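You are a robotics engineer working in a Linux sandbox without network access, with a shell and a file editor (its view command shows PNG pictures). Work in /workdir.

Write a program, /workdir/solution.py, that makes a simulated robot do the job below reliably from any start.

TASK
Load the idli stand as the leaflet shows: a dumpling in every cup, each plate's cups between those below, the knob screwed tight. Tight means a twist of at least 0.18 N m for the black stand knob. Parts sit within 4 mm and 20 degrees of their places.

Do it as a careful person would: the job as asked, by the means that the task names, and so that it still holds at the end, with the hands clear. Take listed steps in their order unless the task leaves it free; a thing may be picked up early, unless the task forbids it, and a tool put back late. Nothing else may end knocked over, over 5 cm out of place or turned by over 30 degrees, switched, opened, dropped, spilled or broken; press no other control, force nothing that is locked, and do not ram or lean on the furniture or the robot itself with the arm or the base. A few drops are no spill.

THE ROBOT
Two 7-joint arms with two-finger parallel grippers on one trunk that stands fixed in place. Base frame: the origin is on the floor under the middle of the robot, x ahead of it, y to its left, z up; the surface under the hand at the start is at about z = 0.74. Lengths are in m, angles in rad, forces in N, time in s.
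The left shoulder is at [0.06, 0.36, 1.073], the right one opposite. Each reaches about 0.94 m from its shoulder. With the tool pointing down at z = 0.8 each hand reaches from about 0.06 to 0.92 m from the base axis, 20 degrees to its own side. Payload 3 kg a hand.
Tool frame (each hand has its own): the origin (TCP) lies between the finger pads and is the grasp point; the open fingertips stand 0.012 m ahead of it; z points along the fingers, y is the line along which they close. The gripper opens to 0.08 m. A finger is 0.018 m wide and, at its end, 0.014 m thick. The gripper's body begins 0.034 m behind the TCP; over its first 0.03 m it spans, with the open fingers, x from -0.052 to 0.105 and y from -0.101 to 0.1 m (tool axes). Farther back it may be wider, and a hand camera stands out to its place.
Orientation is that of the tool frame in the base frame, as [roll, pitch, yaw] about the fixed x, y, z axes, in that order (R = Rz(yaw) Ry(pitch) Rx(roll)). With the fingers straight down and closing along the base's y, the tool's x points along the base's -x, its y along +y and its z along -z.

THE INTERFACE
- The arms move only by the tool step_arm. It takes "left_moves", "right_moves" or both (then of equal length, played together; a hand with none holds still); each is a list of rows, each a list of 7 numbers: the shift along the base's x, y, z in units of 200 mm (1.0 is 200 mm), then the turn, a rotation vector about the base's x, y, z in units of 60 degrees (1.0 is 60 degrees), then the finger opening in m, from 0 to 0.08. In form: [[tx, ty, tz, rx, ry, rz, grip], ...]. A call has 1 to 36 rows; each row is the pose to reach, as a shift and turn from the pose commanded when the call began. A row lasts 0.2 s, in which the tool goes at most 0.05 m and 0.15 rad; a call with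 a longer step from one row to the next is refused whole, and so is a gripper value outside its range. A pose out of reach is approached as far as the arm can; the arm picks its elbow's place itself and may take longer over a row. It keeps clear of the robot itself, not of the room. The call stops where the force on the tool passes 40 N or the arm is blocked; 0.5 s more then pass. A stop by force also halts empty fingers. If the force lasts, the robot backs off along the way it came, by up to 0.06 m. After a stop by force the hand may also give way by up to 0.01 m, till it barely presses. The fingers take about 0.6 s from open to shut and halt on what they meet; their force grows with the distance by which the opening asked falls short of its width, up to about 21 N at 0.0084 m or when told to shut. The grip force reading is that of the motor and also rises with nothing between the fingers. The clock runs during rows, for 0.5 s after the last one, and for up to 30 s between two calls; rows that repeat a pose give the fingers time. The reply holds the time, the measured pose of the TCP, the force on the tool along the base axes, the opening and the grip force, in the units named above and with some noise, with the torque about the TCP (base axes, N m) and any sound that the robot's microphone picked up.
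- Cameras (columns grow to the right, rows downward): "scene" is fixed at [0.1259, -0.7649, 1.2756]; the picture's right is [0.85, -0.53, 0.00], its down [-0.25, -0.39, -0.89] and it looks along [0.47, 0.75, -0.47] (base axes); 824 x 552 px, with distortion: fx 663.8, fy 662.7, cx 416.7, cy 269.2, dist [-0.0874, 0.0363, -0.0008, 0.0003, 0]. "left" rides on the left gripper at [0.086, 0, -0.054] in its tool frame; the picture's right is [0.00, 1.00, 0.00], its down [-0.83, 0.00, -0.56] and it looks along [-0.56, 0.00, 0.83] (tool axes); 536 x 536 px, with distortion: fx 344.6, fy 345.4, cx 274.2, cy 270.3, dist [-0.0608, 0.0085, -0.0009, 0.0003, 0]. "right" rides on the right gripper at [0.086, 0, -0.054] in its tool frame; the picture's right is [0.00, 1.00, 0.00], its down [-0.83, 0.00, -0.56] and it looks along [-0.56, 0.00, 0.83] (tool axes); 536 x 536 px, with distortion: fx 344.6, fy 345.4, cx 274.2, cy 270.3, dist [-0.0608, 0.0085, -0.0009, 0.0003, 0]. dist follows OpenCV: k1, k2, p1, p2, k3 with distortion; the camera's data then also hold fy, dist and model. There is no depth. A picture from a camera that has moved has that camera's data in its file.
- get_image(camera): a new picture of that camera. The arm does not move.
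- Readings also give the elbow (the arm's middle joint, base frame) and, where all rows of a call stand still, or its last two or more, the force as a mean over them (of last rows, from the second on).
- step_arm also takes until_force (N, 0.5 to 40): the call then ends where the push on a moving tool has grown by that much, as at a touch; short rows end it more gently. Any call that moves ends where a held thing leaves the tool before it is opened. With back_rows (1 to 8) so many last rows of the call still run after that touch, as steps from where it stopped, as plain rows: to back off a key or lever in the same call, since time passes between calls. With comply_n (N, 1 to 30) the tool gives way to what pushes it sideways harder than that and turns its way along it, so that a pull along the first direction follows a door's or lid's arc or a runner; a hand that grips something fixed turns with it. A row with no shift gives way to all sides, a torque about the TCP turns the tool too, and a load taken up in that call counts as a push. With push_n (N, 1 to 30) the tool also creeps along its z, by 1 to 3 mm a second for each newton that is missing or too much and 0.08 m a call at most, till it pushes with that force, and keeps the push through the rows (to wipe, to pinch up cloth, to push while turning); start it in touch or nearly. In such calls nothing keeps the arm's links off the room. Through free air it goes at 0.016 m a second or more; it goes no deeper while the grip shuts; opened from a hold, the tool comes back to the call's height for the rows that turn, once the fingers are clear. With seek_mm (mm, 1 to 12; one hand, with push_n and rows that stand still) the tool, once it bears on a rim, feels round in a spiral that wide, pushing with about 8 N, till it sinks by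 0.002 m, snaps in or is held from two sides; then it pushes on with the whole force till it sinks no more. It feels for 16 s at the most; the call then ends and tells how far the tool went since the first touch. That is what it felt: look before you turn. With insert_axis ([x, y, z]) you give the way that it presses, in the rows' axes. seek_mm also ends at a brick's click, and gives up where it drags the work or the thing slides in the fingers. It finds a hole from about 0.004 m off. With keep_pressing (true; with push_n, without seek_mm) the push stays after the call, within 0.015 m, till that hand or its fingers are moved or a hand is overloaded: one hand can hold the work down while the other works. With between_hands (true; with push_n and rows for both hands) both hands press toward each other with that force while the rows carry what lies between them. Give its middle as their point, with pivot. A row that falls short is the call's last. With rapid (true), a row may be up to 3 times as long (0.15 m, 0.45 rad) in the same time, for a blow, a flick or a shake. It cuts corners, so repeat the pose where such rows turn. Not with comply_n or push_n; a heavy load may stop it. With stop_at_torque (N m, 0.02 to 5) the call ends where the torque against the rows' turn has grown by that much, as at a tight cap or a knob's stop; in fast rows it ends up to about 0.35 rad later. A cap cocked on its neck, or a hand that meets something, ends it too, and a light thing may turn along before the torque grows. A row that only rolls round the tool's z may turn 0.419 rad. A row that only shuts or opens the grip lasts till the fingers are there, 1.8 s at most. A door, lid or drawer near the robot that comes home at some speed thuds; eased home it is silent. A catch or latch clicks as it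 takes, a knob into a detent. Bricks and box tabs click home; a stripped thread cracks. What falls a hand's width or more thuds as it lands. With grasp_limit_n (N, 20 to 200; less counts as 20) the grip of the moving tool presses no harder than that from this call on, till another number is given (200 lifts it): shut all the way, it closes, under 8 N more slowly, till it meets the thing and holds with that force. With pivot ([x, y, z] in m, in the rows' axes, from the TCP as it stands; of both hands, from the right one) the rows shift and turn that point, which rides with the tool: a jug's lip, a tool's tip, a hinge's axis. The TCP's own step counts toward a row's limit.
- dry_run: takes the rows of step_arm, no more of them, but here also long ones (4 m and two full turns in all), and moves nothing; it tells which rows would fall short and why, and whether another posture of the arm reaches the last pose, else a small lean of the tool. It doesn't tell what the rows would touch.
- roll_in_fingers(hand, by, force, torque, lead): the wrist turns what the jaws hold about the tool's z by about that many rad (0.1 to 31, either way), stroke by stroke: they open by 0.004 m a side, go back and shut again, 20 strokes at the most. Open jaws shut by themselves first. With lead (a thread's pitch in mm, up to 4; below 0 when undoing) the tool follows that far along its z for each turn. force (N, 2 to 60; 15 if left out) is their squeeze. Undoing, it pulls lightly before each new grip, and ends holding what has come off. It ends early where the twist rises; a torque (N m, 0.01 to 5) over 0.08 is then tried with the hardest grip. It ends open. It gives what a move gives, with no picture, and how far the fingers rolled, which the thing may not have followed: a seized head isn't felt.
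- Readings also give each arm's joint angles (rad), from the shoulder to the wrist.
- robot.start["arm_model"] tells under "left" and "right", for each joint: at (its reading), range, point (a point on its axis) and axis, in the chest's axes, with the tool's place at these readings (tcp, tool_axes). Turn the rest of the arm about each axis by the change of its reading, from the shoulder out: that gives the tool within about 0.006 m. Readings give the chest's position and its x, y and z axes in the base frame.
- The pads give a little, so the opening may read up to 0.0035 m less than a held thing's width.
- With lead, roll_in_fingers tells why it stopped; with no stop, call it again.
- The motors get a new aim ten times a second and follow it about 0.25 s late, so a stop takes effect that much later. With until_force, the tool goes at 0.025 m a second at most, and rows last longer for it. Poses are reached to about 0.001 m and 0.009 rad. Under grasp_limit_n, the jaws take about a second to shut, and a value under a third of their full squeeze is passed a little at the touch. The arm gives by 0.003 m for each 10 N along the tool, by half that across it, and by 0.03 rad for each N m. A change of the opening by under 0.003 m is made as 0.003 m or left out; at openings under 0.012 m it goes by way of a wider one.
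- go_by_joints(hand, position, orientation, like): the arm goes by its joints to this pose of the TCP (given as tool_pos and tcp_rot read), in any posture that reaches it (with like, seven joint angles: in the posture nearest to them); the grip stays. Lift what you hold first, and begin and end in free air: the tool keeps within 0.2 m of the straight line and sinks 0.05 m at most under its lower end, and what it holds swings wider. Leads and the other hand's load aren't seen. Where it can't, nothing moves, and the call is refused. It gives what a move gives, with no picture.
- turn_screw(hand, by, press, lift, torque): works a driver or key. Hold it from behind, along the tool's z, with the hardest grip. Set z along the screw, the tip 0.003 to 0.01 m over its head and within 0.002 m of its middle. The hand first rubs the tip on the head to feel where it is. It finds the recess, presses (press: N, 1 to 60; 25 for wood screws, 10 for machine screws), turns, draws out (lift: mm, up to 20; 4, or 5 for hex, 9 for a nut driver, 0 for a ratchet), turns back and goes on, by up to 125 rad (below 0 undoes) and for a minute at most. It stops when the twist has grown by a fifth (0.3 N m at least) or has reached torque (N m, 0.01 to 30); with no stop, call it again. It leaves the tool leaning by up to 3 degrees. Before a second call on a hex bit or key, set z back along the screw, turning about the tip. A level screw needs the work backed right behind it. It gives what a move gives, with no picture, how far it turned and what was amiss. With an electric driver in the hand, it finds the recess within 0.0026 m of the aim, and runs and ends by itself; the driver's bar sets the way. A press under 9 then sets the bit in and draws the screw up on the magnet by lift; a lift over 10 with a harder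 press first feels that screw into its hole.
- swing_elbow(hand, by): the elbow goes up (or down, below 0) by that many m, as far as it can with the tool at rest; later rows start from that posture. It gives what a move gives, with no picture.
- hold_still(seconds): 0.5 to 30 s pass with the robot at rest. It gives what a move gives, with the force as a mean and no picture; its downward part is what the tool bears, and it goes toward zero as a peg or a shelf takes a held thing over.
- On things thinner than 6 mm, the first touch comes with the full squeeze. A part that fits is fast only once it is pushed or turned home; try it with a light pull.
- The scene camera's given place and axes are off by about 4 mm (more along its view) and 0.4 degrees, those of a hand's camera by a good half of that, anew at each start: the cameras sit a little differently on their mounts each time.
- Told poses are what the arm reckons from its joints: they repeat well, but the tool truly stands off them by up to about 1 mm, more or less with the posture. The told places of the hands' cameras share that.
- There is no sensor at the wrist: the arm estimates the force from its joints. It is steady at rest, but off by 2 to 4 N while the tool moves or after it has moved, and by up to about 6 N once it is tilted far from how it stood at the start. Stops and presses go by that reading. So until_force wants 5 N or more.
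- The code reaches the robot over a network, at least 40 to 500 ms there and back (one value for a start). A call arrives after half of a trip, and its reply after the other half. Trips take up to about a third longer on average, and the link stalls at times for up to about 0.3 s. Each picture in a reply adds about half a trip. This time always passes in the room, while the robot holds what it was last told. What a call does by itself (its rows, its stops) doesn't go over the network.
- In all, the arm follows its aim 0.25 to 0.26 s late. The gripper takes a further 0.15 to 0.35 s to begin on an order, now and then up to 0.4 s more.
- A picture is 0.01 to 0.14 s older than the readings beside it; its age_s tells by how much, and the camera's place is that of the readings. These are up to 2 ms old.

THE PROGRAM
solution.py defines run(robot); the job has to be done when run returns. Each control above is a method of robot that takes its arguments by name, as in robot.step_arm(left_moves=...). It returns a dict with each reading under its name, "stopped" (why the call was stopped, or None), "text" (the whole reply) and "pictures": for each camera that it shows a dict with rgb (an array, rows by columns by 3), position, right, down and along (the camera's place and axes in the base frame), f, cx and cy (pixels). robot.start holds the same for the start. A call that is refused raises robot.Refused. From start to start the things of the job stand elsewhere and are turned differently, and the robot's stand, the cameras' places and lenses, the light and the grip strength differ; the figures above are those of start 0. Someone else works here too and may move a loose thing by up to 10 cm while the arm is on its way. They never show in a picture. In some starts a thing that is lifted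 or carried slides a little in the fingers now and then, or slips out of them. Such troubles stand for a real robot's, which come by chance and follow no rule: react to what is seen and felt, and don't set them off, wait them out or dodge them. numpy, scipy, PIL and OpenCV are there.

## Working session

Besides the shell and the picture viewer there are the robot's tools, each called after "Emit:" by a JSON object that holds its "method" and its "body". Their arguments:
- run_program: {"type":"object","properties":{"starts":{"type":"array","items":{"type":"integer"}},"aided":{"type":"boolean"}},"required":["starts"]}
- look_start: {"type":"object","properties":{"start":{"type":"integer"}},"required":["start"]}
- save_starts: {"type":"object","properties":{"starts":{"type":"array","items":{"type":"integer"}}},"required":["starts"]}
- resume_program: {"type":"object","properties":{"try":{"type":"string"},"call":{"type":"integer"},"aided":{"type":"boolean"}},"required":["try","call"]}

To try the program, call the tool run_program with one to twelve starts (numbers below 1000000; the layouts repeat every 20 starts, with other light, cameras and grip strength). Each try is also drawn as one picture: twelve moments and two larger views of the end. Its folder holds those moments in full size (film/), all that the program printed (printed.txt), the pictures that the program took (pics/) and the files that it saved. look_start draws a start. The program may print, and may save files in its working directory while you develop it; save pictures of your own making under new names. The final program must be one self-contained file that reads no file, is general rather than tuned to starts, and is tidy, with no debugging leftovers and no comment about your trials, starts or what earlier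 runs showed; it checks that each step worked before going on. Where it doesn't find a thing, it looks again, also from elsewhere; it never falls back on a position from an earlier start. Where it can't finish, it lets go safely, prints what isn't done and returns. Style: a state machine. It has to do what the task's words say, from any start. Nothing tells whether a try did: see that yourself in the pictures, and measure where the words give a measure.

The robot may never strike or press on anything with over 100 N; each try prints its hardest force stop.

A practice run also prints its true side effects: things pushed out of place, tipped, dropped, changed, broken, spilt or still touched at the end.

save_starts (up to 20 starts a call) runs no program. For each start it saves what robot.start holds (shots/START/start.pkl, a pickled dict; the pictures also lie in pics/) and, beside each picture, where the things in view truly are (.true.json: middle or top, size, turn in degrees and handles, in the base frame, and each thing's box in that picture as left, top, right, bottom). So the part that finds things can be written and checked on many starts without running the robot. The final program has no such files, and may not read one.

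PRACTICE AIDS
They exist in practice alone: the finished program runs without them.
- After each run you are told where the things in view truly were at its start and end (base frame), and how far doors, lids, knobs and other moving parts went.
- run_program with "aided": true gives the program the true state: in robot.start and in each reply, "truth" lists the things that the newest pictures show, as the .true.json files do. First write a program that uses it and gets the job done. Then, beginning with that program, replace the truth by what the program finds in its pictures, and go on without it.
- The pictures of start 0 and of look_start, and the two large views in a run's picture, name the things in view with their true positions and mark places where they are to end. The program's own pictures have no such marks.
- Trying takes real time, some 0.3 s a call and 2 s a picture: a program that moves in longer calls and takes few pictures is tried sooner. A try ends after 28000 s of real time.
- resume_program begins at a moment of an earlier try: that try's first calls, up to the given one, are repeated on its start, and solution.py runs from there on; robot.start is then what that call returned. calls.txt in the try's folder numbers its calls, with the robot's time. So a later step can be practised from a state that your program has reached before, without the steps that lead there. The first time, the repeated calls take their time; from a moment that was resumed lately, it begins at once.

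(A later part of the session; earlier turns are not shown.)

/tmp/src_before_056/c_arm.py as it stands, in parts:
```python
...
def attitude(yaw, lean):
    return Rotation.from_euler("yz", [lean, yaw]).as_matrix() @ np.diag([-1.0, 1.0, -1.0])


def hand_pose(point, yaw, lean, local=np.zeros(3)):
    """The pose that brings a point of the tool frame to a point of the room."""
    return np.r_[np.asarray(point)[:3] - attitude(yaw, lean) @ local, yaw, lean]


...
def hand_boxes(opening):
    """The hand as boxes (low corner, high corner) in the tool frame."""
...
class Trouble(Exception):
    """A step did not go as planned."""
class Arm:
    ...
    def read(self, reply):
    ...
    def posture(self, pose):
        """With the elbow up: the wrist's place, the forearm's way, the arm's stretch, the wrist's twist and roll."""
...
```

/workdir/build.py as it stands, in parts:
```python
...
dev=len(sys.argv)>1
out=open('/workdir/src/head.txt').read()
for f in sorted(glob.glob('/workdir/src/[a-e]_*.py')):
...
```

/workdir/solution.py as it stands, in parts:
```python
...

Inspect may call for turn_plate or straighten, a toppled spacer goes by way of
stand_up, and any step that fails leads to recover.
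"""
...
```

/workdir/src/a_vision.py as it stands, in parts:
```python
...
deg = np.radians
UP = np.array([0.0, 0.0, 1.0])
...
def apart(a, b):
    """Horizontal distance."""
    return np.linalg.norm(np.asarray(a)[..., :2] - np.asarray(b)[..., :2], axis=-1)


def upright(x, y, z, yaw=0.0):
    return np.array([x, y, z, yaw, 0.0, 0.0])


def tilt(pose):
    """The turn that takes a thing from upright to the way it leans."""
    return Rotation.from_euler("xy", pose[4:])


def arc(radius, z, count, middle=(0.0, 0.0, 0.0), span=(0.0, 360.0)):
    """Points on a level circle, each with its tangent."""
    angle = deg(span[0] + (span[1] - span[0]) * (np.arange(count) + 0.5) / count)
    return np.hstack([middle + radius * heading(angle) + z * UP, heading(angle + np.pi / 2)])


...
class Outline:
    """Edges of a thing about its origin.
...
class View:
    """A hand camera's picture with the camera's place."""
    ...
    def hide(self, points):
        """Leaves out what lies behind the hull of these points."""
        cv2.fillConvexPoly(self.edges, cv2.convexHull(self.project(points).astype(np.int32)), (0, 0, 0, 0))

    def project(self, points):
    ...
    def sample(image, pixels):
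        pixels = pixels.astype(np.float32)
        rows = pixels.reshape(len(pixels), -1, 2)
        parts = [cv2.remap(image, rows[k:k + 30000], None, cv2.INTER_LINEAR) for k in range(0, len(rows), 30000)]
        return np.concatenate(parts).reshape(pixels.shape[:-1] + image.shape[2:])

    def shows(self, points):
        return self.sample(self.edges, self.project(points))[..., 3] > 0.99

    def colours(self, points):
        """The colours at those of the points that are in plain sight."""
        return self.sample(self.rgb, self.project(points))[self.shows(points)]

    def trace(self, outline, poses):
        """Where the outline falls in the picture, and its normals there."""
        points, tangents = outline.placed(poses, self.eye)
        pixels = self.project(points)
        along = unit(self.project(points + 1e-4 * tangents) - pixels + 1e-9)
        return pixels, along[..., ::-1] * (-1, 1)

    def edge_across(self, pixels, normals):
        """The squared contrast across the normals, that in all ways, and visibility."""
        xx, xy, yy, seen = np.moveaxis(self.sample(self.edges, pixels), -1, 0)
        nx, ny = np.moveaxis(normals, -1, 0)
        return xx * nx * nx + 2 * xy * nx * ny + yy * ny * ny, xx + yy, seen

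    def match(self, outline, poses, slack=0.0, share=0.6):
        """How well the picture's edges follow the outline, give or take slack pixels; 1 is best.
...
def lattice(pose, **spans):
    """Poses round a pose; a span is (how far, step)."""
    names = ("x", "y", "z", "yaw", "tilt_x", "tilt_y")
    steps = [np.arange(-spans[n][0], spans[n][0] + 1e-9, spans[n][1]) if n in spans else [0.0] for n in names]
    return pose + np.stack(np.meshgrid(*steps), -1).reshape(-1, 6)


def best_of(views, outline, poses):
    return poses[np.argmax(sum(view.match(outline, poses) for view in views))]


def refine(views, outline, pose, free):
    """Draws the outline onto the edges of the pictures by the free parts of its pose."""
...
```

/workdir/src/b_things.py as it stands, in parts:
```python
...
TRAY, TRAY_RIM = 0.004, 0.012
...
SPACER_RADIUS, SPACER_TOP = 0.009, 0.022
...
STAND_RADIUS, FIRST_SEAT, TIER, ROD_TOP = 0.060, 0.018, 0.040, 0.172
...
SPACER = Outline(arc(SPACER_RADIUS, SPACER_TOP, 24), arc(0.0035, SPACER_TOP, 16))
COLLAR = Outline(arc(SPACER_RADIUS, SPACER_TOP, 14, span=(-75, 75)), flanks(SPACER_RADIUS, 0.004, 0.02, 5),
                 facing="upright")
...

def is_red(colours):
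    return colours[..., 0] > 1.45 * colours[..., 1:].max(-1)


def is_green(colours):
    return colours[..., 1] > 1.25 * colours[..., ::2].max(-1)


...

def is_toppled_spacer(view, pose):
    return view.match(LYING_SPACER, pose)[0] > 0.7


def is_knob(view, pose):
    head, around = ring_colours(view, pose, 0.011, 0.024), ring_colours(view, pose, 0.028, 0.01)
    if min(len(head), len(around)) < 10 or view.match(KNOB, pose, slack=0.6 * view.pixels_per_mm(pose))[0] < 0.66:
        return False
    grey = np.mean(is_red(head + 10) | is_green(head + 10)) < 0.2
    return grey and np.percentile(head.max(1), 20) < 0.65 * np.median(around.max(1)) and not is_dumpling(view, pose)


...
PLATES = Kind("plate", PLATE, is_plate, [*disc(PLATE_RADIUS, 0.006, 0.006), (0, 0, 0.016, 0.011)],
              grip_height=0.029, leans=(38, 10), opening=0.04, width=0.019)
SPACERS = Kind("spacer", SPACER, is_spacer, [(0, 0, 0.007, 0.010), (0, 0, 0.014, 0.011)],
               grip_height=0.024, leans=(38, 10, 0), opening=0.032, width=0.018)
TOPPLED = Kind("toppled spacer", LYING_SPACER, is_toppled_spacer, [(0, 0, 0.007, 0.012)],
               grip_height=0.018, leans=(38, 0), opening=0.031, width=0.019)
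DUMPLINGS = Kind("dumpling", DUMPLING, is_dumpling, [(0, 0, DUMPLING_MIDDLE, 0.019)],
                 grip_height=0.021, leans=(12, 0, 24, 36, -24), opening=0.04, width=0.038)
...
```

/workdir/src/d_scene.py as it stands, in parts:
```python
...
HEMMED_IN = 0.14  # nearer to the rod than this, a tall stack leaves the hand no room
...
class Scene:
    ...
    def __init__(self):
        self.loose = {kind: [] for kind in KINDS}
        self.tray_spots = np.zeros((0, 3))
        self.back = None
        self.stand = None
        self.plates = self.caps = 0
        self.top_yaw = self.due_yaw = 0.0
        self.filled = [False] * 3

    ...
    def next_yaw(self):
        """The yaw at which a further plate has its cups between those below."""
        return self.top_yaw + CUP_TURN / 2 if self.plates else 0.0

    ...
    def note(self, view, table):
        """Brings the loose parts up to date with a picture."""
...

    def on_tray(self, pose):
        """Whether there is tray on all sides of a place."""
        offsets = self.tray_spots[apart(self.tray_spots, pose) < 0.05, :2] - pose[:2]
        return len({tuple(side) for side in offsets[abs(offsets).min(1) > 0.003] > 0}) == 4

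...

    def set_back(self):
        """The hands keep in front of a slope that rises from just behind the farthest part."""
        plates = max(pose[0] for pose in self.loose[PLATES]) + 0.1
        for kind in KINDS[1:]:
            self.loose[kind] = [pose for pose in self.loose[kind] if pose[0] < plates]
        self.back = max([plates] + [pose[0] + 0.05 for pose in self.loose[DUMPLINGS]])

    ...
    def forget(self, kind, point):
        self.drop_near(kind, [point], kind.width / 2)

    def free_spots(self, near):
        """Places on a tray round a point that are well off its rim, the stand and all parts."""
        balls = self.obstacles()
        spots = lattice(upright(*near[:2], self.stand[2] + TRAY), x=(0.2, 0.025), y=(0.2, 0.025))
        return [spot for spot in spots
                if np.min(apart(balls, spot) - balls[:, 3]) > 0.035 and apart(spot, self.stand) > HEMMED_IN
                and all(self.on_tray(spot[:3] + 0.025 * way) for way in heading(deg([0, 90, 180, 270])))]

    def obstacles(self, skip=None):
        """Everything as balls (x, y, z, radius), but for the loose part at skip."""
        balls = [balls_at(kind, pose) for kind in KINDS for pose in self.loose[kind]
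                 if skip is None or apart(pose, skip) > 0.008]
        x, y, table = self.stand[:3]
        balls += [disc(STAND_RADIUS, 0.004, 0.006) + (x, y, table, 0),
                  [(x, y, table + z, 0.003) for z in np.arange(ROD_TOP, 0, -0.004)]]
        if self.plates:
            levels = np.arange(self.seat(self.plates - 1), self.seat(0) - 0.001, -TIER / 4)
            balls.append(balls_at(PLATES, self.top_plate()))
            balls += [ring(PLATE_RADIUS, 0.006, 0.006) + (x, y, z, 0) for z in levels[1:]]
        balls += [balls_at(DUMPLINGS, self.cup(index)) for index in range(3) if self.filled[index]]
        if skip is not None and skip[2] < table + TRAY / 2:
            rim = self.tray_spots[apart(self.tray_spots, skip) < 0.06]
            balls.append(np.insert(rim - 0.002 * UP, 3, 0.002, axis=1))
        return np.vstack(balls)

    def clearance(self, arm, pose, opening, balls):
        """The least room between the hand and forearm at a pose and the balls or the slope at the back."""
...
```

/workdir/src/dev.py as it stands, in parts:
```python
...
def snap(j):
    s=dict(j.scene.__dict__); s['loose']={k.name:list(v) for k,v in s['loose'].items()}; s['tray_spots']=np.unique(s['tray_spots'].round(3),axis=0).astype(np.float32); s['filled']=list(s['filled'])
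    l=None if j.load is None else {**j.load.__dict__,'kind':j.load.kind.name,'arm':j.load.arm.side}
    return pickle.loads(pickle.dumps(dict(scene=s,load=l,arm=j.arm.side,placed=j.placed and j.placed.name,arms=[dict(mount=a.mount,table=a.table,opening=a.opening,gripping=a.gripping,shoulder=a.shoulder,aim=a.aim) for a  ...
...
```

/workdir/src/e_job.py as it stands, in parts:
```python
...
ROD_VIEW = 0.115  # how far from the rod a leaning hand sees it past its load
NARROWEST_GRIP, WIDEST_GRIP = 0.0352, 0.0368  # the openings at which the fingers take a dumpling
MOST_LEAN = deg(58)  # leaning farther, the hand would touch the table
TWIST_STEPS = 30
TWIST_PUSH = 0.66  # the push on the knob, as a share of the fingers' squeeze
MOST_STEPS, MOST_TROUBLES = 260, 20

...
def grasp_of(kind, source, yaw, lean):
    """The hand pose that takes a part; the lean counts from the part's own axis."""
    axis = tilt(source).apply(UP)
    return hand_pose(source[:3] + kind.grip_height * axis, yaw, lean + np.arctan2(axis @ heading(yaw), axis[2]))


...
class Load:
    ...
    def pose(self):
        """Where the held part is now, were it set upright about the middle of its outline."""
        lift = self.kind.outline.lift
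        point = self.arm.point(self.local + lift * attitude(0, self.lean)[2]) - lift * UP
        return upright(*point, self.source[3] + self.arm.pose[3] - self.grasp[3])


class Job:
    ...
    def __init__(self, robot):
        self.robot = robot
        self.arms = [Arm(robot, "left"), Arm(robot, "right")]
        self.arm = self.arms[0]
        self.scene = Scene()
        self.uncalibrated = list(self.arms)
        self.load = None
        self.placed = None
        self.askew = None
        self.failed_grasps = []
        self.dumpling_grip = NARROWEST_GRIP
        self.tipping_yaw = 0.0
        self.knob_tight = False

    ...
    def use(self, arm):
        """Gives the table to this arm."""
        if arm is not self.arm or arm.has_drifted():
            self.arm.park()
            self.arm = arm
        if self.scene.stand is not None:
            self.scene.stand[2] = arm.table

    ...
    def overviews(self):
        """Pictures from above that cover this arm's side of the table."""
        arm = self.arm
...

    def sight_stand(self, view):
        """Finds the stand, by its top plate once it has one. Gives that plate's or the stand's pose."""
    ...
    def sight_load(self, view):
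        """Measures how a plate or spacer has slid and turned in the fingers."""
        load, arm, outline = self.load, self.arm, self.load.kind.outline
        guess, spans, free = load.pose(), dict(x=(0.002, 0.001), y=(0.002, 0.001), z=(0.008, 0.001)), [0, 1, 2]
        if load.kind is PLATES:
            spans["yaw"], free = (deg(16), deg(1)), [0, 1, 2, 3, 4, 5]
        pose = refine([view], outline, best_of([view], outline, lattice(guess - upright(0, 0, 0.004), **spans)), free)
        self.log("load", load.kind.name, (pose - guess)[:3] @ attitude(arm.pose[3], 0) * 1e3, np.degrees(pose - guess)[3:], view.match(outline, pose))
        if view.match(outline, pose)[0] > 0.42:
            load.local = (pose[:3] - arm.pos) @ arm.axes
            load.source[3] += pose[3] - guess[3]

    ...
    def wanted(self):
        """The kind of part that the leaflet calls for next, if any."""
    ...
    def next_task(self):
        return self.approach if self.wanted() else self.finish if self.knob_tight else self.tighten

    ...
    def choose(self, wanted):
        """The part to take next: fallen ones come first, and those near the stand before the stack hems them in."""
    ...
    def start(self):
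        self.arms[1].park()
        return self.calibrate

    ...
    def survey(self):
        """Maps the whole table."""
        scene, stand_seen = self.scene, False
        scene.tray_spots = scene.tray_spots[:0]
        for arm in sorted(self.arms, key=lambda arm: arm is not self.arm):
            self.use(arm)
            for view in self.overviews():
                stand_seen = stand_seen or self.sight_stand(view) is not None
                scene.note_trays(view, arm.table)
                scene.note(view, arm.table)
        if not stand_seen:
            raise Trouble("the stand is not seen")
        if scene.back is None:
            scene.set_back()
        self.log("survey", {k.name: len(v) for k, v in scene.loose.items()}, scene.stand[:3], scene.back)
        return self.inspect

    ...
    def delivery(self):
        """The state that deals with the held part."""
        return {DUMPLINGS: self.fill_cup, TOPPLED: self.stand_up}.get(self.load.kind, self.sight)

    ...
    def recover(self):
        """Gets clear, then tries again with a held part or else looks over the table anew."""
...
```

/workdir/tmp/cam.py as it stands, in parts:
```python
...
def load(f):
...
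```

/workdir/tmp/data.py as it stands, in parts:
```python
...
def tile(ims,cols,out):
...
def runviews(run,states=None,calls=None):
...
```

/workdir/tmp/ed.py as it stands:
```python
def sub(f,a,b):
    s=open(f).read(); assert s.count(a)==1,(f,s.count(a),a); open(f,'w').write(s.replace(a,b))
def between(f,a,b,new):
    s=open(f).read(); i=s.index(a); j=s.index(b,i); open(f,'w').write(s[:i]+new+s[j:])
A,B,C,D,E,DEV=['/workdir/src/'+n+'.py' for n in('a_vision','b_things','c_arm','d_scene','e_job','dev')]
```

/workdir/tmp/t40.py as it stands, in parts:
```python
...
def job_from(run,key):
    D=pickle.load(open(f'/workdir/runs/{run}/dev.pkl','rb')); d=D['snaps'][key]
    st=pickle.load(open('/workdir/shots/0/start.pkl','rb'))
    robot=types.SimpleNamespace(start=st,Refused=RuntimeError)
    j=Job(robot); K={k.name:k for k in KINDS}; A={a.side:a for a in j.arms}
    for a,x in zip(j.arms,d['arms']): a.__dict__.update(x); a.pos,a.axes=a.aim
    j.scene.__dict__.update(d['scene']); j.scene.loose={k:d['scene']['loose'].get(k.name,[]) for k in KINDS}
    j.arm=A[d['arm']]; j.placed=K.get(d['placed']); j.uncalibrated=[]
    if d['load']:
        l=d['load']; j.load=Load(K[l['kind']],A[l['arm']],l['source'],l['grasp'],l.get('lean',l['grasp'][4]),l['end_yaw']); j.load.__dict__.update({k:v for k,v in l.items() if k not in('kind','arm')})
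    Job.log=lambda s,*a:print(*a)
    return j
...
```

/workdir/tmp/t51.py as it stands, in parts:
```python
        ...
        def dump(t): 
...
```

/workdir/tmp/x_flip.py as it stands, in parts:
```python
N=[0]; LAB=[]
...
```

View /workdir/tmp/o.png

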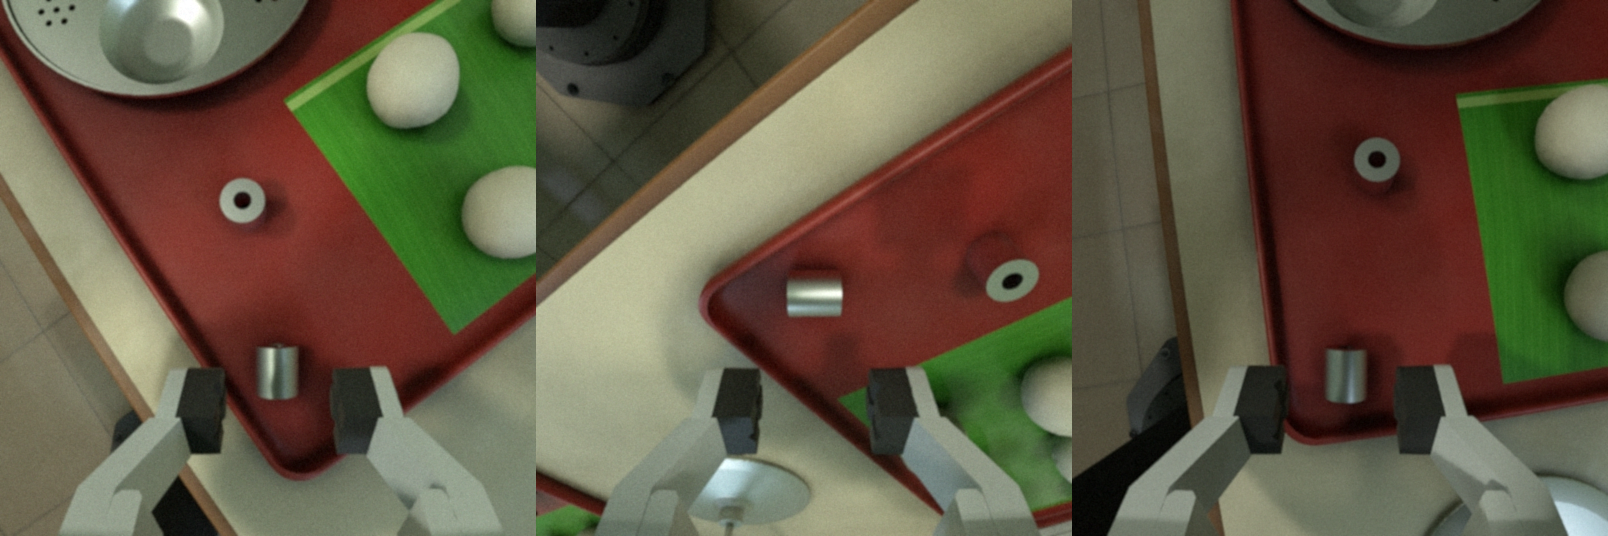

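```bash
cd /workdir/tmp && cat > t70.py <<'E'
from t40 import *
S=set()
for f in glob.glob('/workdir/shots/*/**/*.true.json',recursive=True):
    J=json.load(open(f)); J=J if isinstance(J,list) else J.get('things',J)
    for t in J:
        if 'tray' in t['name']: S.add((t['name'],tuple(t['size']),tuple(t['foot_top_z'])))
print(S)
ims=[]
xs,ys=np.arange(0.15,0.95,0.004),np.arange(-0.7,0.7,0.004)
for run in ['058_start2','058_start3','058_start26','058_start47','058_start5','055_start50']:
    V=list(runviews(run,calls=range(28,47)))
    G=np.stack(np.meshgrid(xs,ys,indexing='ij'),-1); G=np.dstack([G,np.full(G.shape[:2],V[0].table+TRAY_RIM)])
    a=np.zeros(G.shape[:2],bool); b=a.copy()
    for v in V:
        c=v.sample(v.rgb,v.project(G)); s=v.shows(G)
        a|=s&(is_red(c)|is_green(c)); b|=s&(c[...,0]>1.9*c[...,1:].max(-1)+5)
    ims.append(np.dstack([a*255,b*255,b*255]).astype(np.uint8))
tile(ims,3,'o.png')
E
python t70.py
```

```text
set()
```

View /workdir/tmp/o.png

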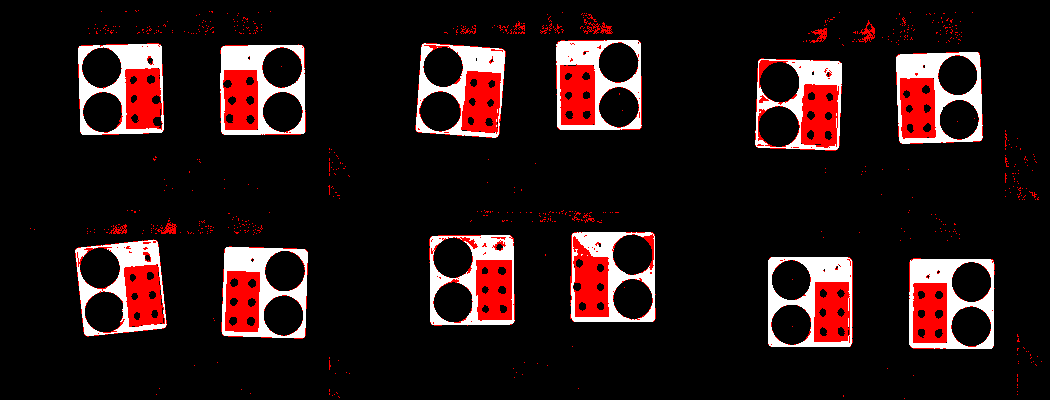

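```bash
cd /workdir/tmp && cat > t71.py <<'E'
from t40 import *
out=[]
for run in sorted(glob.glob('/workdir/runs/058_*')):
    try: L=pickle.load(open(run+'/lab.pkl','rb'))
    except Exception: continue
    L={c:(t,p) for c,t,p in L if t!=[]}
    for v in runviews(run.split('/')[-1],states=['sight'],calls=list(L)):
        out.append((run[-7:],v.d['call'],L[v.d['call']][0],v.picture,v.d['pos'],v.d['rot'],v.d['gap'],v.d['mount'],L[v.d['call']][1]))
for run in sorted(glob.glob('/workdir/runs/05[0357]_*')):
    try: V=list(runviews(run.split('/')[-1],states=['sight']))
    except Exception: continue
    for v in V:
        l=v.d['scene']['load']
        if l['kind']=='spacer':
            p=upright(*(v.d['pos']+v.d['rot']@l['local'])); p=refine([v],SPACER,best_of([v],SPACER,lattice(p-upright(0,0,0.004),x=(0.002,0.001),y=(0.002,0.001),z=(0.008,0.001))),[0,1,2])
            out.append((run[-11:],v.d['call'],180 if ('057' in run and v.d['call']==421) else -1,v.picture,v.d['pos'],v.d['rot'],v.d['gap'],v.d['mount'],p))
pickle.dump(out,open('held.pkl','wb')); print(len(out),sum(o[2]==180 for o in out))
E
python t71.py; cat > t72.py <<'E'
from t40 import *
rows=[]; OUT=Outline(arc(SPACER_RADIUS,SPACER_TOP,32))
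RS=np.array([4.2,4.35,4.5,4.65])
for run,call,lab,pic,pos,rot,gap,mount,p in pickle.load(open('held.pkl','rb')):
    v=View(pic,pos,rot,gap,mount); p=refine([v],SPACER,p,[0,1,2])
    def prof(r): return v.sample(v.rgb,v.project(p[:3]+arc(r,SPACER_TOP,32)[:,:3])).mean(1)
    a,b,c,d=prof(0.0029),prof(0.0041),prof(0.0051),prof(0.0061)
    f=np.mean(abs(b-(2*c-d)))/(c.mean()+10)
    ring=[v.match(Outline(arc(r*1e-3,SPACER_TOP,32)),p)[0] for r in RS]
    e=lambda r:np.sqrt(np.maximum(v.edge_across(*v.trace(Outline(arc(r,SPACER_TOP,32)),p))[0],0)).mean()
    cc=v.project(p[:3]+SPACER_TOP*UP).astype(int); im=cv2.resize(pic['rgb'][cc[1]-28:cc[1]+28,cc[0]-28:cc[0]+28],None,fx=2,fy=2,interpolation=cv2.INTER_CUBIC)
    im=np.clip(im*(140/np.median(im)),0,255).astype(np.uint8)
    rows.append((run,call,lab,f,ring[2],e(0.0045)/e(0.0035),v.match(SPACER,p)[0],im))
for k,n in ((3,'dev'),(4,'ring'),(5,'ratio'),(6,'match')):
    for lab in (lambda l:l==180,lambda l:l!=180):
        print(n,np.percentile([r[k] for r in rows if lab(r[2])],[0,5,25,50,75,95,100]).round(2))
U=sorted([r for r in rows if r[2]==180],key=lambda r:r[5]); N=sorted([r for r in rows if r[2]!=180],key=lambda r:-r[5])
tile([r[-1] for r in U[:20]+N[:20]],10,'o.png')
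E
python t72.py
```

```text
230 26
dev [0.12 0.15 0.22 0.28 0.34 0.44 0.47]
dev [0.02 0.03 0.04 0.06 0.08 0.17 0.25]
ring [0.37 0.4  0.5  0.55 0.66 0.72 0.76]
ring [0.01 0.05 0.14 0.23 0.36 0.54 0.76]
ratio [0.29 0.45 0.6  0.69 0.86 1.08 1.13]
ratio [0.07 0.09 0.13 0.18 0.24 0.33 0.43]
match [0.54 0.61 0.72 0.75 0.79 0.86 0.87]
match [0.51 0.68 0.78 0.84 0.88 0.92 0.95]
```

View /workdir/tmp/o.png

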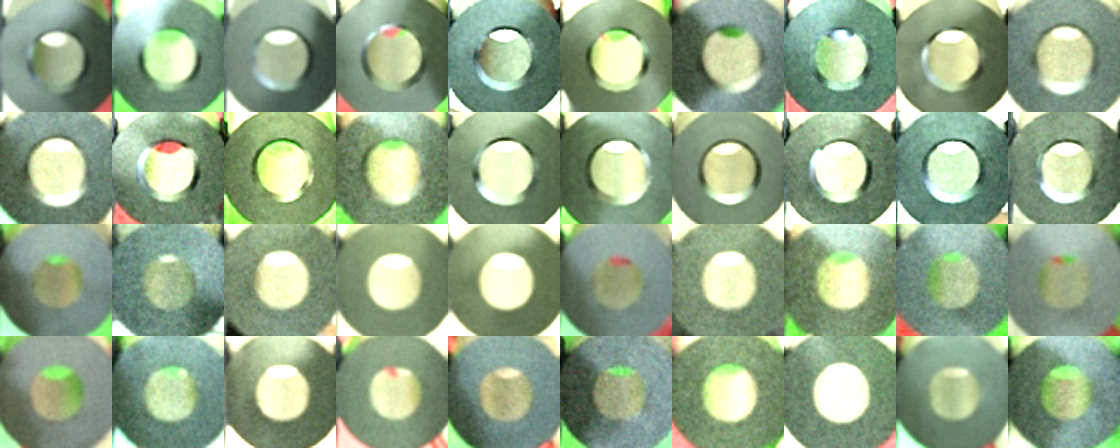

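```bash
cd /workdir/tmp && cat > t73.py <<'E'
from t40 import *
F={}; L=[]
for run,call,lab,pic,pos,rot,gap,mount,p in pickle.load(open('held.pkl','rb')):
    v=View(pic,pos,rot,gap,mount); L.append(lab==180)
    def e(r,k=0): return np.maximum(v.edge_across(*v.trace(Outline(arc(r,SPACER_TOP,32)),p))[k][0],0)
    for r in (0.0044,0.0046,0.0048):
        F.setdefault(('mean',r),[]).append(np.sqrt(e(r)).mean()/np.sqrt(e(0.0035)).mean())
        F.setdefault(('rms',r),[]).append(np.sqrt(e(r).mean()/e(0.0035).mean()))
        F.setdefault(('rms-',r),[]).append((e(r).mean()-e(0.0063).mean())/e(0.0035).mean())
        F.setdefault(('p80',r),[]).append(np.sqrt(np.percentile(e(r),80)/np.percentile(e(0.0035),80)))
        F.setdefault(('abs',r),[]).append(np.sqrt(e(r).mean()))
L=np.array(L)
for k,f in F.items(): f=np.array(f); print(k,np.sort(f[L])[:4].round(3),np.sort(f[~L])[-4:].round(3))
E
python t73.py; cat > t74.py <<'E'
from t40 import *
def trays(V):
    grid = lattice(upright(0.55, 0, V[0].table + TRAY_RIM), x=(0.4, 0.004), y=(0.76, 0.004))[:, :3].reshape(-1, 201, 3)
    votes=seen=0
    for v in V:
        c=v.sample(v.rgb,v.project(grid))+10; s=v.shows(grid); votes=votes+(s&(is_red(c)|is_green(c))); seen=seen+s
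    out=[]
    for mask in (votes>0,votes>0.4*seen):
        C=sorted(cv2.findContours(mask.astype(np.uint8), cv2.RETR_EXTERNAL, cv2.CHAIN_APPROX_SIMPLE)[0],key=cv2.contourArea)
        R=[cv2.minAreaRect(grid[c[:,0,1],c[:,0,0],:2].astype(np.float32)) for c in C[-2:]]
        out.append([sorted(r[1]) for r in R])
    return np.array(out)*1e3
A=[]
for run in sorted(glob.glob('/workdir/runs/05[0358]_*')):
    V=list(runviews(run.split('/')[-1],states=['survey'],calls=range(20,52)))[:8]
    if len(V)==8:
        A.append(trays(V))
        if abs(A[-1]-(330,358)).max()>9: print(run,A[-1].round().tolist())
A=np.array(A); print(len(A))
for k in (0,1): print(np.percentile(A[:,k].reshape(-1,2),[0,10,50,90,100],axis=0).round().T)
E
python t74.py
```

```text
('mean', 0.0044) [0.282 0.463 0.484 0.496] [0.516 0.52  0.522 0.525]
('rms', 0.0044) [0.272 0.436 0.445 0.449] [0.531 0.556 0.626 0.774]
('rms-', 0.0044) [0.07  0.182 0.193 0.193] [0.267 0.271 0.385 0.59 ]
('p80', 0.0044) [0.228 0.416 0.436 0.459] [0.562 0.573 0.601 0.643]
('abs', 0.0044) [0.043 0.056 0.056 0.057] [0.077 0.078 0.083 0.094]
('mean', 0.0046) [0.288 0.413 0.533 0.541] [0.29  0.296 0.33  0.378]
('rms', 0.0046) [0.291 0.413 0.506 0.533] [0.309 0.341 0.386 0.43 ]
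('rms-', 0.0046) [0.081 0.162 0.247 0.28 ] [0.071 0.075 0.105 0.14 ]
('p80', 0.0046) [0.255 0.445 0.454 0.493] [0.307 0.307 0.336 0.434]
('abs', 0.0046) [0.046 0.053 0.064 0.065] [0.034 0.035 0.036 0.047]
('mean', 0.0048) [0.237 0.366 0.409 0.493] [0.242 0.267 0.299 0.32 ]
('rms', 0.0048) [0.252 0.371 0.386 0.526] [0.271 0.297 0.311 0.402]
('rms-', 0.0048) [0.06  0.13  0.141 0.271] [0.043 0.043 0.051 0.082]
('p80', 0.0048) [0.176 0.377 0.392 0.432] [0.264 0.298 0.318 0.336]
('abs', 0.0048) [0.04  0.048 0.049 0.064] [0.019 0.019 0.019 0.022]
/workdir/runs/050_start27 [[[339.0, 361.0], [340.0, 360.0]], [[337.0, 360.0], [338.0, 360.0]]]
/workdir/runs/050_start29 [[[336.0, 356.0], [340.0, 360.0]], [[336.0, 356.0], [336.0, 356.0]]]
/workdir/runs/050_start31 [[[336.0, 356.0], [341.0, 361.0]], [[332.0, 356.0], [337.0, 361.0]]]
/workdir/runs/050_start32 [[[336.0, 360.0], [340.0, 360.0]], [[335.0, 359.0], [339.0, 359.0]]]
/workdir/runs/050_start33 [[[340.0, 361.0], [336.0, 360.0]], [[336.0, 359.0], [336.0, 356.0]]]
/workdir/runs/050_start36 [[[341.0, 361.0], [340.0, 360.0]], [[332.0, 360.0], [339.0, 360.0]]]
/workdir/runs/050_start38 [[[340.0, 360.0], [343.0, 363.0]], [[336.0, 356.0], [338.0, 363.0]]]
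/workdir/runs/053_start27 [[[339.0, 359.0], [341.0, 360.0]], [[337.0, 360.0], [338.0, 359.0]]]
/workdir/runs/053_start40 [[[336.0, 360.0], [340.0, 356.0]], [[336.0, 356.0], [336.0, 356.0]]]
/workdir/runs/053_start42 [[[338.0, 362.0], [340.0, 360.0]], [[335.0, 360.0], [338.0, 362.0]]]
/workdir/runs/053_start45 [[[340.0, 356.0], [340.0, 356.0]], [[336.0, 356.0], [336.0, 356.0]]]
/workdir/runs/053_start47 [[[352.0, 366.0], [349.0, 370.0]], [[337.0, 361.0], [344.0, 368.0]]]
/workdir/runs/053_start49 [[[332.0, 356.0], [340.0, 360.0]], [[332.0, 356.0], [336.0, 360.0]]]
/workdir/runs/055_start52 [[[340.0, 360.0], [340.0, 361.0]], [[339.0, 360.0], [339.0, 361.0]]]
/workdir/runs/055_start53 [[[340.0, 356.0], [336.0, 356.0]], [[336.0, 356.0], [336.0, 356.0]]]
/workdir/runs/055_start55 [[[340.0, 361.0], [336.0, 356.0]], [[332.0, 356.0], [339.0, 361.0]]]
/workdir/runs/055_start57 [[[336.0, 360.0], [340.0, 361.0]], [[336.0, 356.0], [337.0, 360.0]]]
/workdir/runs/055_start58 [[[332.0, 356.0], [339.0, 361.0]], [[336.0, 360.0], [332.0, 356.0]]]
/workdir/runs/055_start59 [[[342.0, 360.0], [336.0, 360.0]], [[336.0, 360.0], [336.0, 360.0]]]
/workdir/runs/055_start64 [[[340.0, 361.0], [336.0, 356.0]], [[337.0, 360.0], [336.0, 356.0]]]
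/workdir/runs/058_start2 [[[337.0, 361.0], [340.0, 356.0]], [[336.0, 360.0], [336.0, 356.0]]]
/workdir/runs/058_start22 [[[337.0, 360.0], [339.0, 360.0]], [[337.0, 360.0], [336.0, 360.0]]]
/workdir/runs/058_start26 [[[338.0, 360.0], [340.0, 360.0]], [[336.0, 358.0], [337.0, 360.0]]]
/workdir/runs/058_start3 [[[339.0, 360.0], [340.0, 356.0]], [[340.0, 356.0], [337.0, 360.0]]]
/workdir/runs/058_start45 [[[336.0, 356.0], [340.0, 356.0]], [[336.0, 356.0], [332.0, 356.0]]]
/workdir/runs/058_start5 [[[340.0, 356.0], [340.0, 356.0]], [[336.0, 356.0], [337.0, 359.0]]]
/workdir/runs/058_start6 [[[338.0, 359.0], [339.0, 360.0]], [[335.0, 359.0], [337.0, 358.0]]]
/workdir/runs/058_start7 [[[338.0, 360.0], [340.0, 360.0]], [[336.0, 360.0], [338.0, 360.0]]]
48
[[332. 336. 338. 340. 352.]
 [356. 356. 360. 361. 370.]]
[[332. 332. 336. 338. 344.]
 [356. 356. 359. 360. 368.]]
```

```bash
cd /workdir && grep -B3 -A1 "blocked" runs/058_start47/log.txt | cut -c1-200 | head -8; grep -h -B2 "TROUBLE approach: the right" runs/058_start0/log.txt runs/058_start7/log.txt | cut -c1-250; cat > tmp/e59.py <<'EOF'
import sys; sys.path.insert(0,'/workdir/tmp')
from ed import *
sub(B,'''def is_red(colours):
    return colours[..., 0] > 1.45 * colours[..., 1:].max(-1)


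def is_green(colours):
    return colours[..., 1] > 1.25 * colours[..., ::2].max(-1)
''','''def is_tray_coloured(colours):
    """Red like a tray, or green like the leaf on it."""
    red, green, blue = np.moveaxis(colours + 10, -1, 0)
    return (red > 1.45 * np.maximum(green, blue)) | (green > 1.25 * np.maximum(red, blue))


def find_trays(views, table):
    """The corners of the rims of the two trays."""
    grid = lattice(upright(0.55, 0, table + TRAY_RIM), x=(0.4, 0.004), y=(0.76, 0.004))[:, :3].reshape(-1, 201, 3)
    votes = sum(view.shows(grid) * (is_tray_coloured(view.sample(view.rgb, view.project(grid))) - 0.4) for view in views)
    patches = cv2.findContours(np.uint8(votes > 0), cv2.RETR_EXTERNAL, cv2.CHAIN_APPROX_SIMPLE)[0]
    boxes = [cv2.minAreaRect(np.float32(grid[patch[:, 0, 1], patch[:, 0, 0], :2]))
             for patch in sorted(patches, key=cv2.contourArea)[-2:]]
    return [cv2.boxPoints((middle, tuple(np.subtract(size, 0.004)), angle)) for middle, size, angle in boxes]
''')
sub(B,'np.mean(is_red(head + 10) | is_green(head + 10))','np.mean(is_tray_coloured(head))')
sub(B,'''def is_toppled_spacer(''','''def is_upside_down(view, pose):
    """Whether a spacer that is seen from close by has the chamfered end of its bore on top."""
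    across = view.edge_across(*view.trace(CHAMFER, pose))[0]
    return view.match(SPACER, pose)[0] > 0.5 and across.mean() > 0.001


def is_toppled_spacer(''')
sub(B,'''COLLAR = ''','''CHAMFER = Outline(arc(0.0048, SPACER_TOP, 32))
COLLAR = ''')
sub(D,'        self.tray_spots = np.zeros((0, 3))\n','        self.trays = []\n')
between(D,'    def on_tray(self, pose):','    def set_back(self):','''    def on_tray(self, pose):
        return any(cv2.pointPolygonTest(tray, tuple(pose[:2]), False) > 0 for tray in self.trays)

''')
between(D,'    def free_spots(self, near):','    def obstacles(','''    def free_spots(self, near):
        """Places on a tray round a point that are well off its rim, the stand and all parts."""
        balls = self.obstacles()
        spots = lattice(upright(*near[:2], self.stand[2] + TRAY), x=(0.24, 0.02), y=(0.24, 0.02))
        return [spot for spot in spots if self.on_tray(spot) and apart(spot, self.stand) > HEMMED_IN
                and np.min(apart(balls, spot) - balls[:, 3]) > 0.04]

''')
between(D,'        if skip is not None and skip[2] < table','        return np.vstack(balls)','''        for corners in self.trays:
            rim = np.linspace(corners, np.roll(corners, 1, 0), 60, endpoint=False).reshape(-1, 2)
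            balls.append([(*point, table + TRAY_RIM - 0.004, 0.004) for point in rim])
''')
between(E,'        scene, stand_seen = self.scene, False','        if scene.back is None:','''        scene, views = self.scene, {}
        for arm in sorted(self.arms, key=lambda arm: arm is not self.arm):
            self.use(arm)
            views.update({view: arm.table for view in self.overviews()})
        if all(self.sight_stand(view) is None for view in views):
            raise Trouble("the stand is not seen")
        scene.trays = find_trays(views, self.arm.table)
        for view, table in views.items():
            scene.note(view, table)
''')
sub(E,'''    axis = tilt(source).apply(UP)
    return hand_pose(source[:3] + kind.grip_height * axis,''','''    axis, height = tilt(source).apply(UP), OVER_TRAY_RIM if kind is TOPPLED and not lean else kind.grip_height
    return hand_pose(source[:3] + height * axis,''')
sub(E,'''MOST_LEAN = ''','''OVER_TRAY_RIM = 0.0225  # the grip height at which upright fingers clear a tray's rim
MOST_LEAN = ''')
sub(E,'MOST_STEPS, MOST_TROUBLES = 260, 20','MOST_STEPS, MOST_TROUBLES, MOST_FLIPS = 260, 20, 3')
sub(E,'''        self.tipping_yaw = 0.0
        self.knob''','''        self.tipping_yaw, self.flips = 0.0, 0
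        self.knob''')
sub(E,'''        if load.kind is PLATES:
            view.hide(''','''        if load.kind is SPACERS and self.flips < MOST_FLIPS and is_upside_down(view, load.pose()):
            self.flips += 1
            return self.stand_up
        if load.kind is PLATES:
            view.hide(''')
s=open(E).read(); open(E,'w').write(s.replace('stand_up','tip_spacer'))
sub('/workdir/src/head.txt','''Inspect may call for turn_plate or straighten, a toppled spacer goes by way of
stand_up, and any step that fails leads to recover.''','''Inspect may call for turn_plate or straighten, a spacer that is toppled or upside
down goes by way of tip_spacer, and any step that fails leads to recover.''')
sub(DEV," s['tray_spots']=np.unique(s['tray_spots'].round(3),axis=0).astype(np.float32);","")
EOF
python tmp/e59.py; cd tmp; cat > t75.py <<'E'
from t40 import *
ok=[]
for run,call,lab,pic,pos,rot,gap,mount,p in pickle.load(open('held.pkl','rb')):
    v=View(pic,pos,rot,gap,mount); ok.append((lab==180,bool(is_upside_down(v,p))))
import collections; print(collections.Counter(ok))
seen=set()
for run in sorted(glob.glob('/workdir/runs/05[035]*'),reverse=True):
    n=int(run.split('start')[1])%20
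    if n in seen: continue
    S=pickle.load(open(run+'/dev.pkl','rb'))['snaps']; keys=[k for k,v in S.items() if k[1]=='approach' and v['scene']['plates']==0 and len(v['scene']['loose']['dumpling'])==12]
    if not keys: continue
    seen.add(n); j=job_from(run.split('/')[-1],keys[0]); s=j.scene; out=[]
    s.trays=find_trays(list(runviews(run.split('/')[-1],states=['survey'],calls=range(20,52)))[:8],j.arm.table); T=s.trays
    while j.wanted():
        k=j.wanted()
        try: s.trays=[]; l0=j.choose(k); s.trays=T; l=j.choose(k)
        except Trouble as e: out.append('FAIL '+str(e)); break
        c=s.clearance(l.arm,l.grasp,k.opening,s.obstacles(skip=l.source)); j.arm=l.arm; s.forget(k,l.source)
        if c<0.008 or abs(l.grasp-l0.grasp).max()>0.2 or (k is not DUMPLINGS and l.lean!=k.leans[0]): out.append(f'{k.name[0]}{apart(l.source,s.stand)*1e3:.0f}/{np.degrees(l.grasp[3]):.0f}({np.degrees(l0.grasp[3]):.0f})/{np.degrees(l.grasp[4]):.0f}({np.degrees(l0.grasp[4]):.0f})/{c*1e3:.0f}')
        if k is PLATES: s.top_yaw=s.next_yaw(); s.plates+=1; s.filled=[False]*3
        elif k is DUMPLINGS: s.filled[s.filled.index(False)]=True
        else: s.caps+=1
    print(n,' '.join(out),flush=True)
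E
timeout 570 python t75.py
```

```text
 290 grip toppled spacer 0.016 0 39.2 [359 251 761]
 290 down toppled spacer 0.016 0 39.2 1.9 [0.19 0.611 -0.952]
 291 standup [0.384 0.251 0.762] [125 -25] 6.441
 292   ! stand_up step_arm stopped in row 17 (right hand): the arm was blocked (hand on something outside); the commanded pose is now the measured one [] [([2.5, 0.2, 0.2], 0.016, 39.8, 0.7971)]
 292 TROUBLE stand_up: the right arm stopped: stopped in row 17 (right hand): the arm was blocked (hand on something outside); the commanded pose is now the measured one
 293 standup [0.384 0.251 0.762] [125 -25] 6.441
 295   ! stand_up step_arm stopped in row 7 (right hand): the arm was blocked (hand on something outside); the commanded pose is now the measured one [] [([0.5, -1.1, -0.1], 0.016, 39.6, 0.7958)]
 295 TROUBLE stand_up: the right arm stopped: stopped in row 7 (right hand): the arm was blocked (hand on something outside); the commanded pose is now the measured one
 362   ! approach step_arm None ['right hand out of reach, approached as far as the arm can: row 11 (row 11: the arm is stretched; short by 0.002 m and 0.122 rad)'] [([-1.6, 0.0, -0.4], 0.0313, 0.1, 0.9658)]
 363   ! approach step_arm None ['right hand out of reach, approached as far as the arm can: row 1 (row 1: the arm is stretched; short by 0.002 m and 0.07 rad)'] [([0.2, -0.6, 0.3], 0.0313, 0.2, 0.9654)]
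 363 TROUBLE approach: the right arm stopped: the pose was not reached
--
 194   ! approach step_arm None ['right hand out of reach, approached as far as the arm can: row 9 (row 9: the arm would meet the other arm; short by 0.0 m and 0.07 rad)'] [([-0.4, 2.7, 0.1], 0.0312, 0.0, 0.9665)]
 195   ! approach step_arm None ['right hand out of reach, approached as far as the arm can: row 1 (row 1: the arm would meet the other arm; short by 0.039 m and 0.0 rad)'] [([-0.3, 2.5, 0.1], 0.0312, 0.0, 0.9654)]
 195 TROUBLE approach: the right arm stopped: the pose was not reached
Counter({(False, False): 204, (True, True): 26})
7 d170/-55(-40)/12(12)/15 d179/-55(-40)/12(12)/15 d165/60(40)/12(12)/15 d174/55(40)/12(12)/14 d215/-130(-30)/12(12)/15 s153/230(220)/0(0)/12 k206/65(40)/0(0)/15
4 d131/80(45)/12(12)/14 d162/130(30)/12(12)/13 s140/85(155)/0(38)/14 d169/60(40)/12(12)/14 d180/-55(-35)/12(12)/15 d190/-130(-135)/24(12)/15
19 d151/55(35)/12(12)/16 d182/110(30)/24(12)/10 d193/-50(-35)/12(12)/15 d206/-50(-35)/12(12)/15 d242/-120(-25)/12(12)/15 k168/45(15)/0(0)/14
18 d130/55(-40)/12(12)/14 d139/55(35)/12(12)/14 d160/125(30)/12(12)/15 d169/-100(35)/12(12)/11 d194/-55(-40)/12(12)/14 d205/-130(-15)/24(12)/11
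17 d171/-55(-35)/12(12)/15 d151/60(-190)/12(12)/14 s100/-10(-10)/38(38)/3 d196/115(40)/12(12)/14 d184/-110(40)/12(12)/15 d223/-130(-135)/24(12)/14 k193/45(30)/0(0)/15
16 d148/50(35)/12(12)/15 d154/50(25)/12(12)/15 d170/-55(-35)/12(12)/16 s179/-90(-70)/38(38)/8 d180/-55(-35)/12(12)/16 d194/-95(45)/12(12)/13 d194/135(140)/24(12)/15
15 d143/-60(-35)/12(12)/14 d148/-60(-35)/12(12)/15 d174/-125(-30)/24(12)/15 s124/-20(-20)/10(10)/15 d156/-55(-40)/12(12)/15 d169/55(40)/12(12)/15 d177/120(-35)/12(12)/15
14 d152/55(35)/12(12)/15 d188/130(25)/24(12)/14 s184/-85(155)/38(38)/11 d172/-110(-40)/12(12)/11 d196/55(-30)/12(12)/14
13 d168/-55(-35)/12(12)/14 d168/-55(-35)/12(12)/15 d170/50(35)/12(12)/13 d207/130(30)/24(12)/14 k191/55(40)/0(0)/14
12 d138/-75(-40)/12(12)/13 d153/-55(-35)/12(12)/15 d184/-135(-25)/12(12)/13 d175/105(-40)/12(12)/14 d206/135(25)/12(12)/14
11 d165/-55(-35)/12(12)/15 d155/55(35)/12(12)/14 d161/55(35)/12(12)/14 s138/90(120)/38(38)/16 d198/125(30)/24(12)/14 d179/-105(40)/12(12)/14 d219/-130(-30)/36(0)/14
10 d165/-55(-35)/12(12)/14 d175/-55(-35)/12(12)/15 d161/50(35)/12(12)/15 d188/-125(-135)/24(12)/14 d173/50(35)/12(12)/15
9 d168/-55(-35)/12(12)/14 d156/50(35)/12(12)/14 d170/75(30)/12(12)/17 d182/-120(40)/12(12)/16
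8 d160/-125(-30)/12(12)/11 d148/-110(-160)/0(12)/9 d171/-60(-35)/12(12)/16 d172/50(35)/12(12)/14 d211/50(35)/12(12)/15 d210/-60(-35)/12(12)/15
6 d118/120(-60)/12(12)/14 d135/55(35)/12(12)/16 d209/-130(40)/12(12)/15 d215/-65(-25)/12(12)/16 d215/-50(-30)/12(12)/16 k200/-55(-95)/0(0)/15
5 d152/-90(-20)/12(12)/15 d153/60(35)/12(12)/14 d161/60(35)/12(12)/16 d179/125(135)/24(12)/14 d180/-75(-20)/12(12)/14 d191/-115(40)/12(12)/14 s263/-40(-40)/38(38)/8
3 d154/-50(-35)/12(12)/14 d170/-105(-30)/12(12)/14 d174/-50(-35)/12(12)/15 s99/170(170)/38(38)/6 d163/-60(-45)/12(12)/15 d194/140(30)/12(0)/11
2 d128/85(65)/12(12)/14 d169/-100(20)/24(12)/12 d189/-55(5)/12(12)/16 d203/-115(5)/36(12)/10 d215/20(5)/12(12)/16 d218/25(-0)/12(12)/29 d237/20(-0)/12(12)/16 d257/-10(-0)/12(12)/17 d258/-5(-0)/12(12)/17 d278/-5(-0)/12(12)/29 d168/-10(-0)/0(12)/1
1 d145/-55(-35)/12(12)/16 d159/-55(-35)/12(12)/15 d167/-135(-30)/12(12)/13 s128/145(-95)/38(38)/15 d191/50(35)/12(12)/14
0 d170/-55(-35)/12(12)/16 d152/55(35)/12(12)/14 d161/55(35)/12(12)/15 s134/105(125)/38(38)/14 d179/-110(40)/12(12)/15 d215/-130(-30)/12(12)/13 d213/140(20)/12(12)/11
```

```bash
cd /workdir && cat > tmp/e60.py <<'EOF'
import sys; sys.path.insert(0,'/workdir/tmp')
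from ed import *
between(D,'    def on_tray(self, pose):','    def set_back(self):','''    def on_tray(self, pose, margin=0.0):
        return any(cv2.pointPolygonTest(tray, tuple(pose[:2]), True) > margin for tray in self.trays)

''')
sub(D,'        for corners in self.trays:','        for corners in self.trays if skip is None or not self.on_tray(skip, 0.036) else ():')
EOF
python tmp/e60.py; cd tmp; cat > t76.py <<'E'
from t40 import *
D=pickle.load(open('/workdir/runs/058_start47/dev.pkl','rb')); k=[k for k in D['snaps'] if k[0]==291][0]
j=job_from('058_start47',k); s=j.scene; a=j.arm; print(s.stand)
for z in (0.762,0.797,0.83):
    p=np.array([0.384,0.251,z,deg(125),deg(-25)]); B=s.obstacles(); c=np.array([s.clearance(a,p,0.031,b[None]) for b in B]); i=c.argsort()[:2]; print(z,c[i].round(3),B[i].round(3).tolist())
ax=attitude(*p[3:]); print((s.stand[:3]+ROD_TOP*UP-(0.384,0.251,0.797))@ax, a.posture(p))
E
python t76.py; timeout 570 python t75.py
```

```text
[0.42677331 0.10258501 0.73965151 0.         0.         0.        ]
0.762 [0.007 0.007] [[0.441, 0.142, 0.744, 0.006], [0.454, 0.149, 0.744, 0.006]]
0.797 [0.028 0.028] [[0.427, 0.103, 0.828, 0.003], [0.427, 0.103, 0.832, 0.003]]
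0.83 [0.028 0.028] [[0.427, 0.103, 0.86, 0.003], [0.427, 0.103, 0.864, 0.003]]
[ 0.08396518  0.0500895  -0.16565755] (array([0.35644036, 0.13842108, 1.02276787]), array([ 0.3330125 ,  0.5599118 , -0.75868403]), np.float64(0.5820943062833295), np.float64(0.45332760639369357), np.float64(-1.701483337352707))
Counter({(False, False): 204, (True, True): 26})
7 s153/230(220)/0(0)/12
4 d131/80(45)/12(12)/14 s140/85(155)/0(38)/14
19 d182/110(30)/24(12)/10
18 d169/-100(35)/12(12)/11
17 s100/-10(-10)/38(38)/3
16 s179/-90(-70)/38(38)/8
15 s124/-20(-20)/10(10)/15
14 s184/-85(155)/38(38)/11 d172/-110(-40)/12(12)/11
13 
12 d138/-75(-40)/12(12)/13
11 s138/90(120)/38(38)/16
10 
9 d170/75(30)/12(12)/17
8 d148/-110(-160)/0(12)/9
6 
5 d152/-90(-20)/12(12)/15 d180/-75(-20)/12(12)/14 s263/-40(-40)/38(38)/8
3 s99/170(170)/38(38)/6
2 d128/85(65)/12(12)/14 d169/-100(20)/24(12)/12 d189/-55(5)/12(12)/16 d203/-115(5)/36(12)/10 d215/20(5)/12(12)/16 d218/25(-0)/12(12)/29 d237/20(-0)/12(12)/16 d257/-10(-0)/12(12)/17 d258/-5(-0)/12(12)/17 d278/-5(-0)/12(12)/29 d168/-10(-0)/0(12)/1
1 s128/145(-95)/38(38)/15
0 s134/105(125)/38(38)/14
```

```bash
cd /workdir/tmp && cat > t77.py <<'E'
from t40 import *
import itertools
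ims=[]
for n in (0,3,8):
    st=pickle.load(open(f'/workdir/shots/{n}/start.pkl','rb'))
    pos=np.array(st['right_tool_pos']); ax=Rotation.from_euler('xyz',st['right_tcp_rot']).as_matrix()
    v=View(st['pictures']['scene'],pos,ax,0.08,np.zeros(6)); im=cv2.resize(st['pictures']['scene']['rgb'],None,fx=1.5,fy=1.5)
    for lo,hi in hand_boxes(0.08)[:8]:
        C=np.array(list(itertools.product(*zip(lo,hi)))); P=(v.project(pos+C@ax.T)*1.5).astype(int)
        cv2.polylines(im,[cv2.convexHull(P)],True,(255,255,0),1)
    c=(v.project(pos-0.1*ax[:,2])*1.5).astype(int); print(c)
    ims.append(im[max(c[1]-200,0):c[1]+200,max(c[0]-220,0):c[0]+220])
V=list(runviews('053_start42',states=['survey'],calls=range(20,52)))[:8]; T=find_trays(V,V[0].table)
for v in (V[3],V[7]):
    im=v.picture['rgb'].copy()
    for t in T:
        for p in v.project(np.insert(np.linspace(t,np.roll(t,1,0),60).reshape(-1,2),2,v.table+0.012,axis=1)): cv2.circle(im,tuple(p.astype(int).tolist()),1,(255,255,0),-1)
    ims.append(cv2.resize(im,(400,400)))
tile(ims,3,'o.png')
E
python t77.py
```

```text
[751  73]
[899 163]
[681 -28]
```

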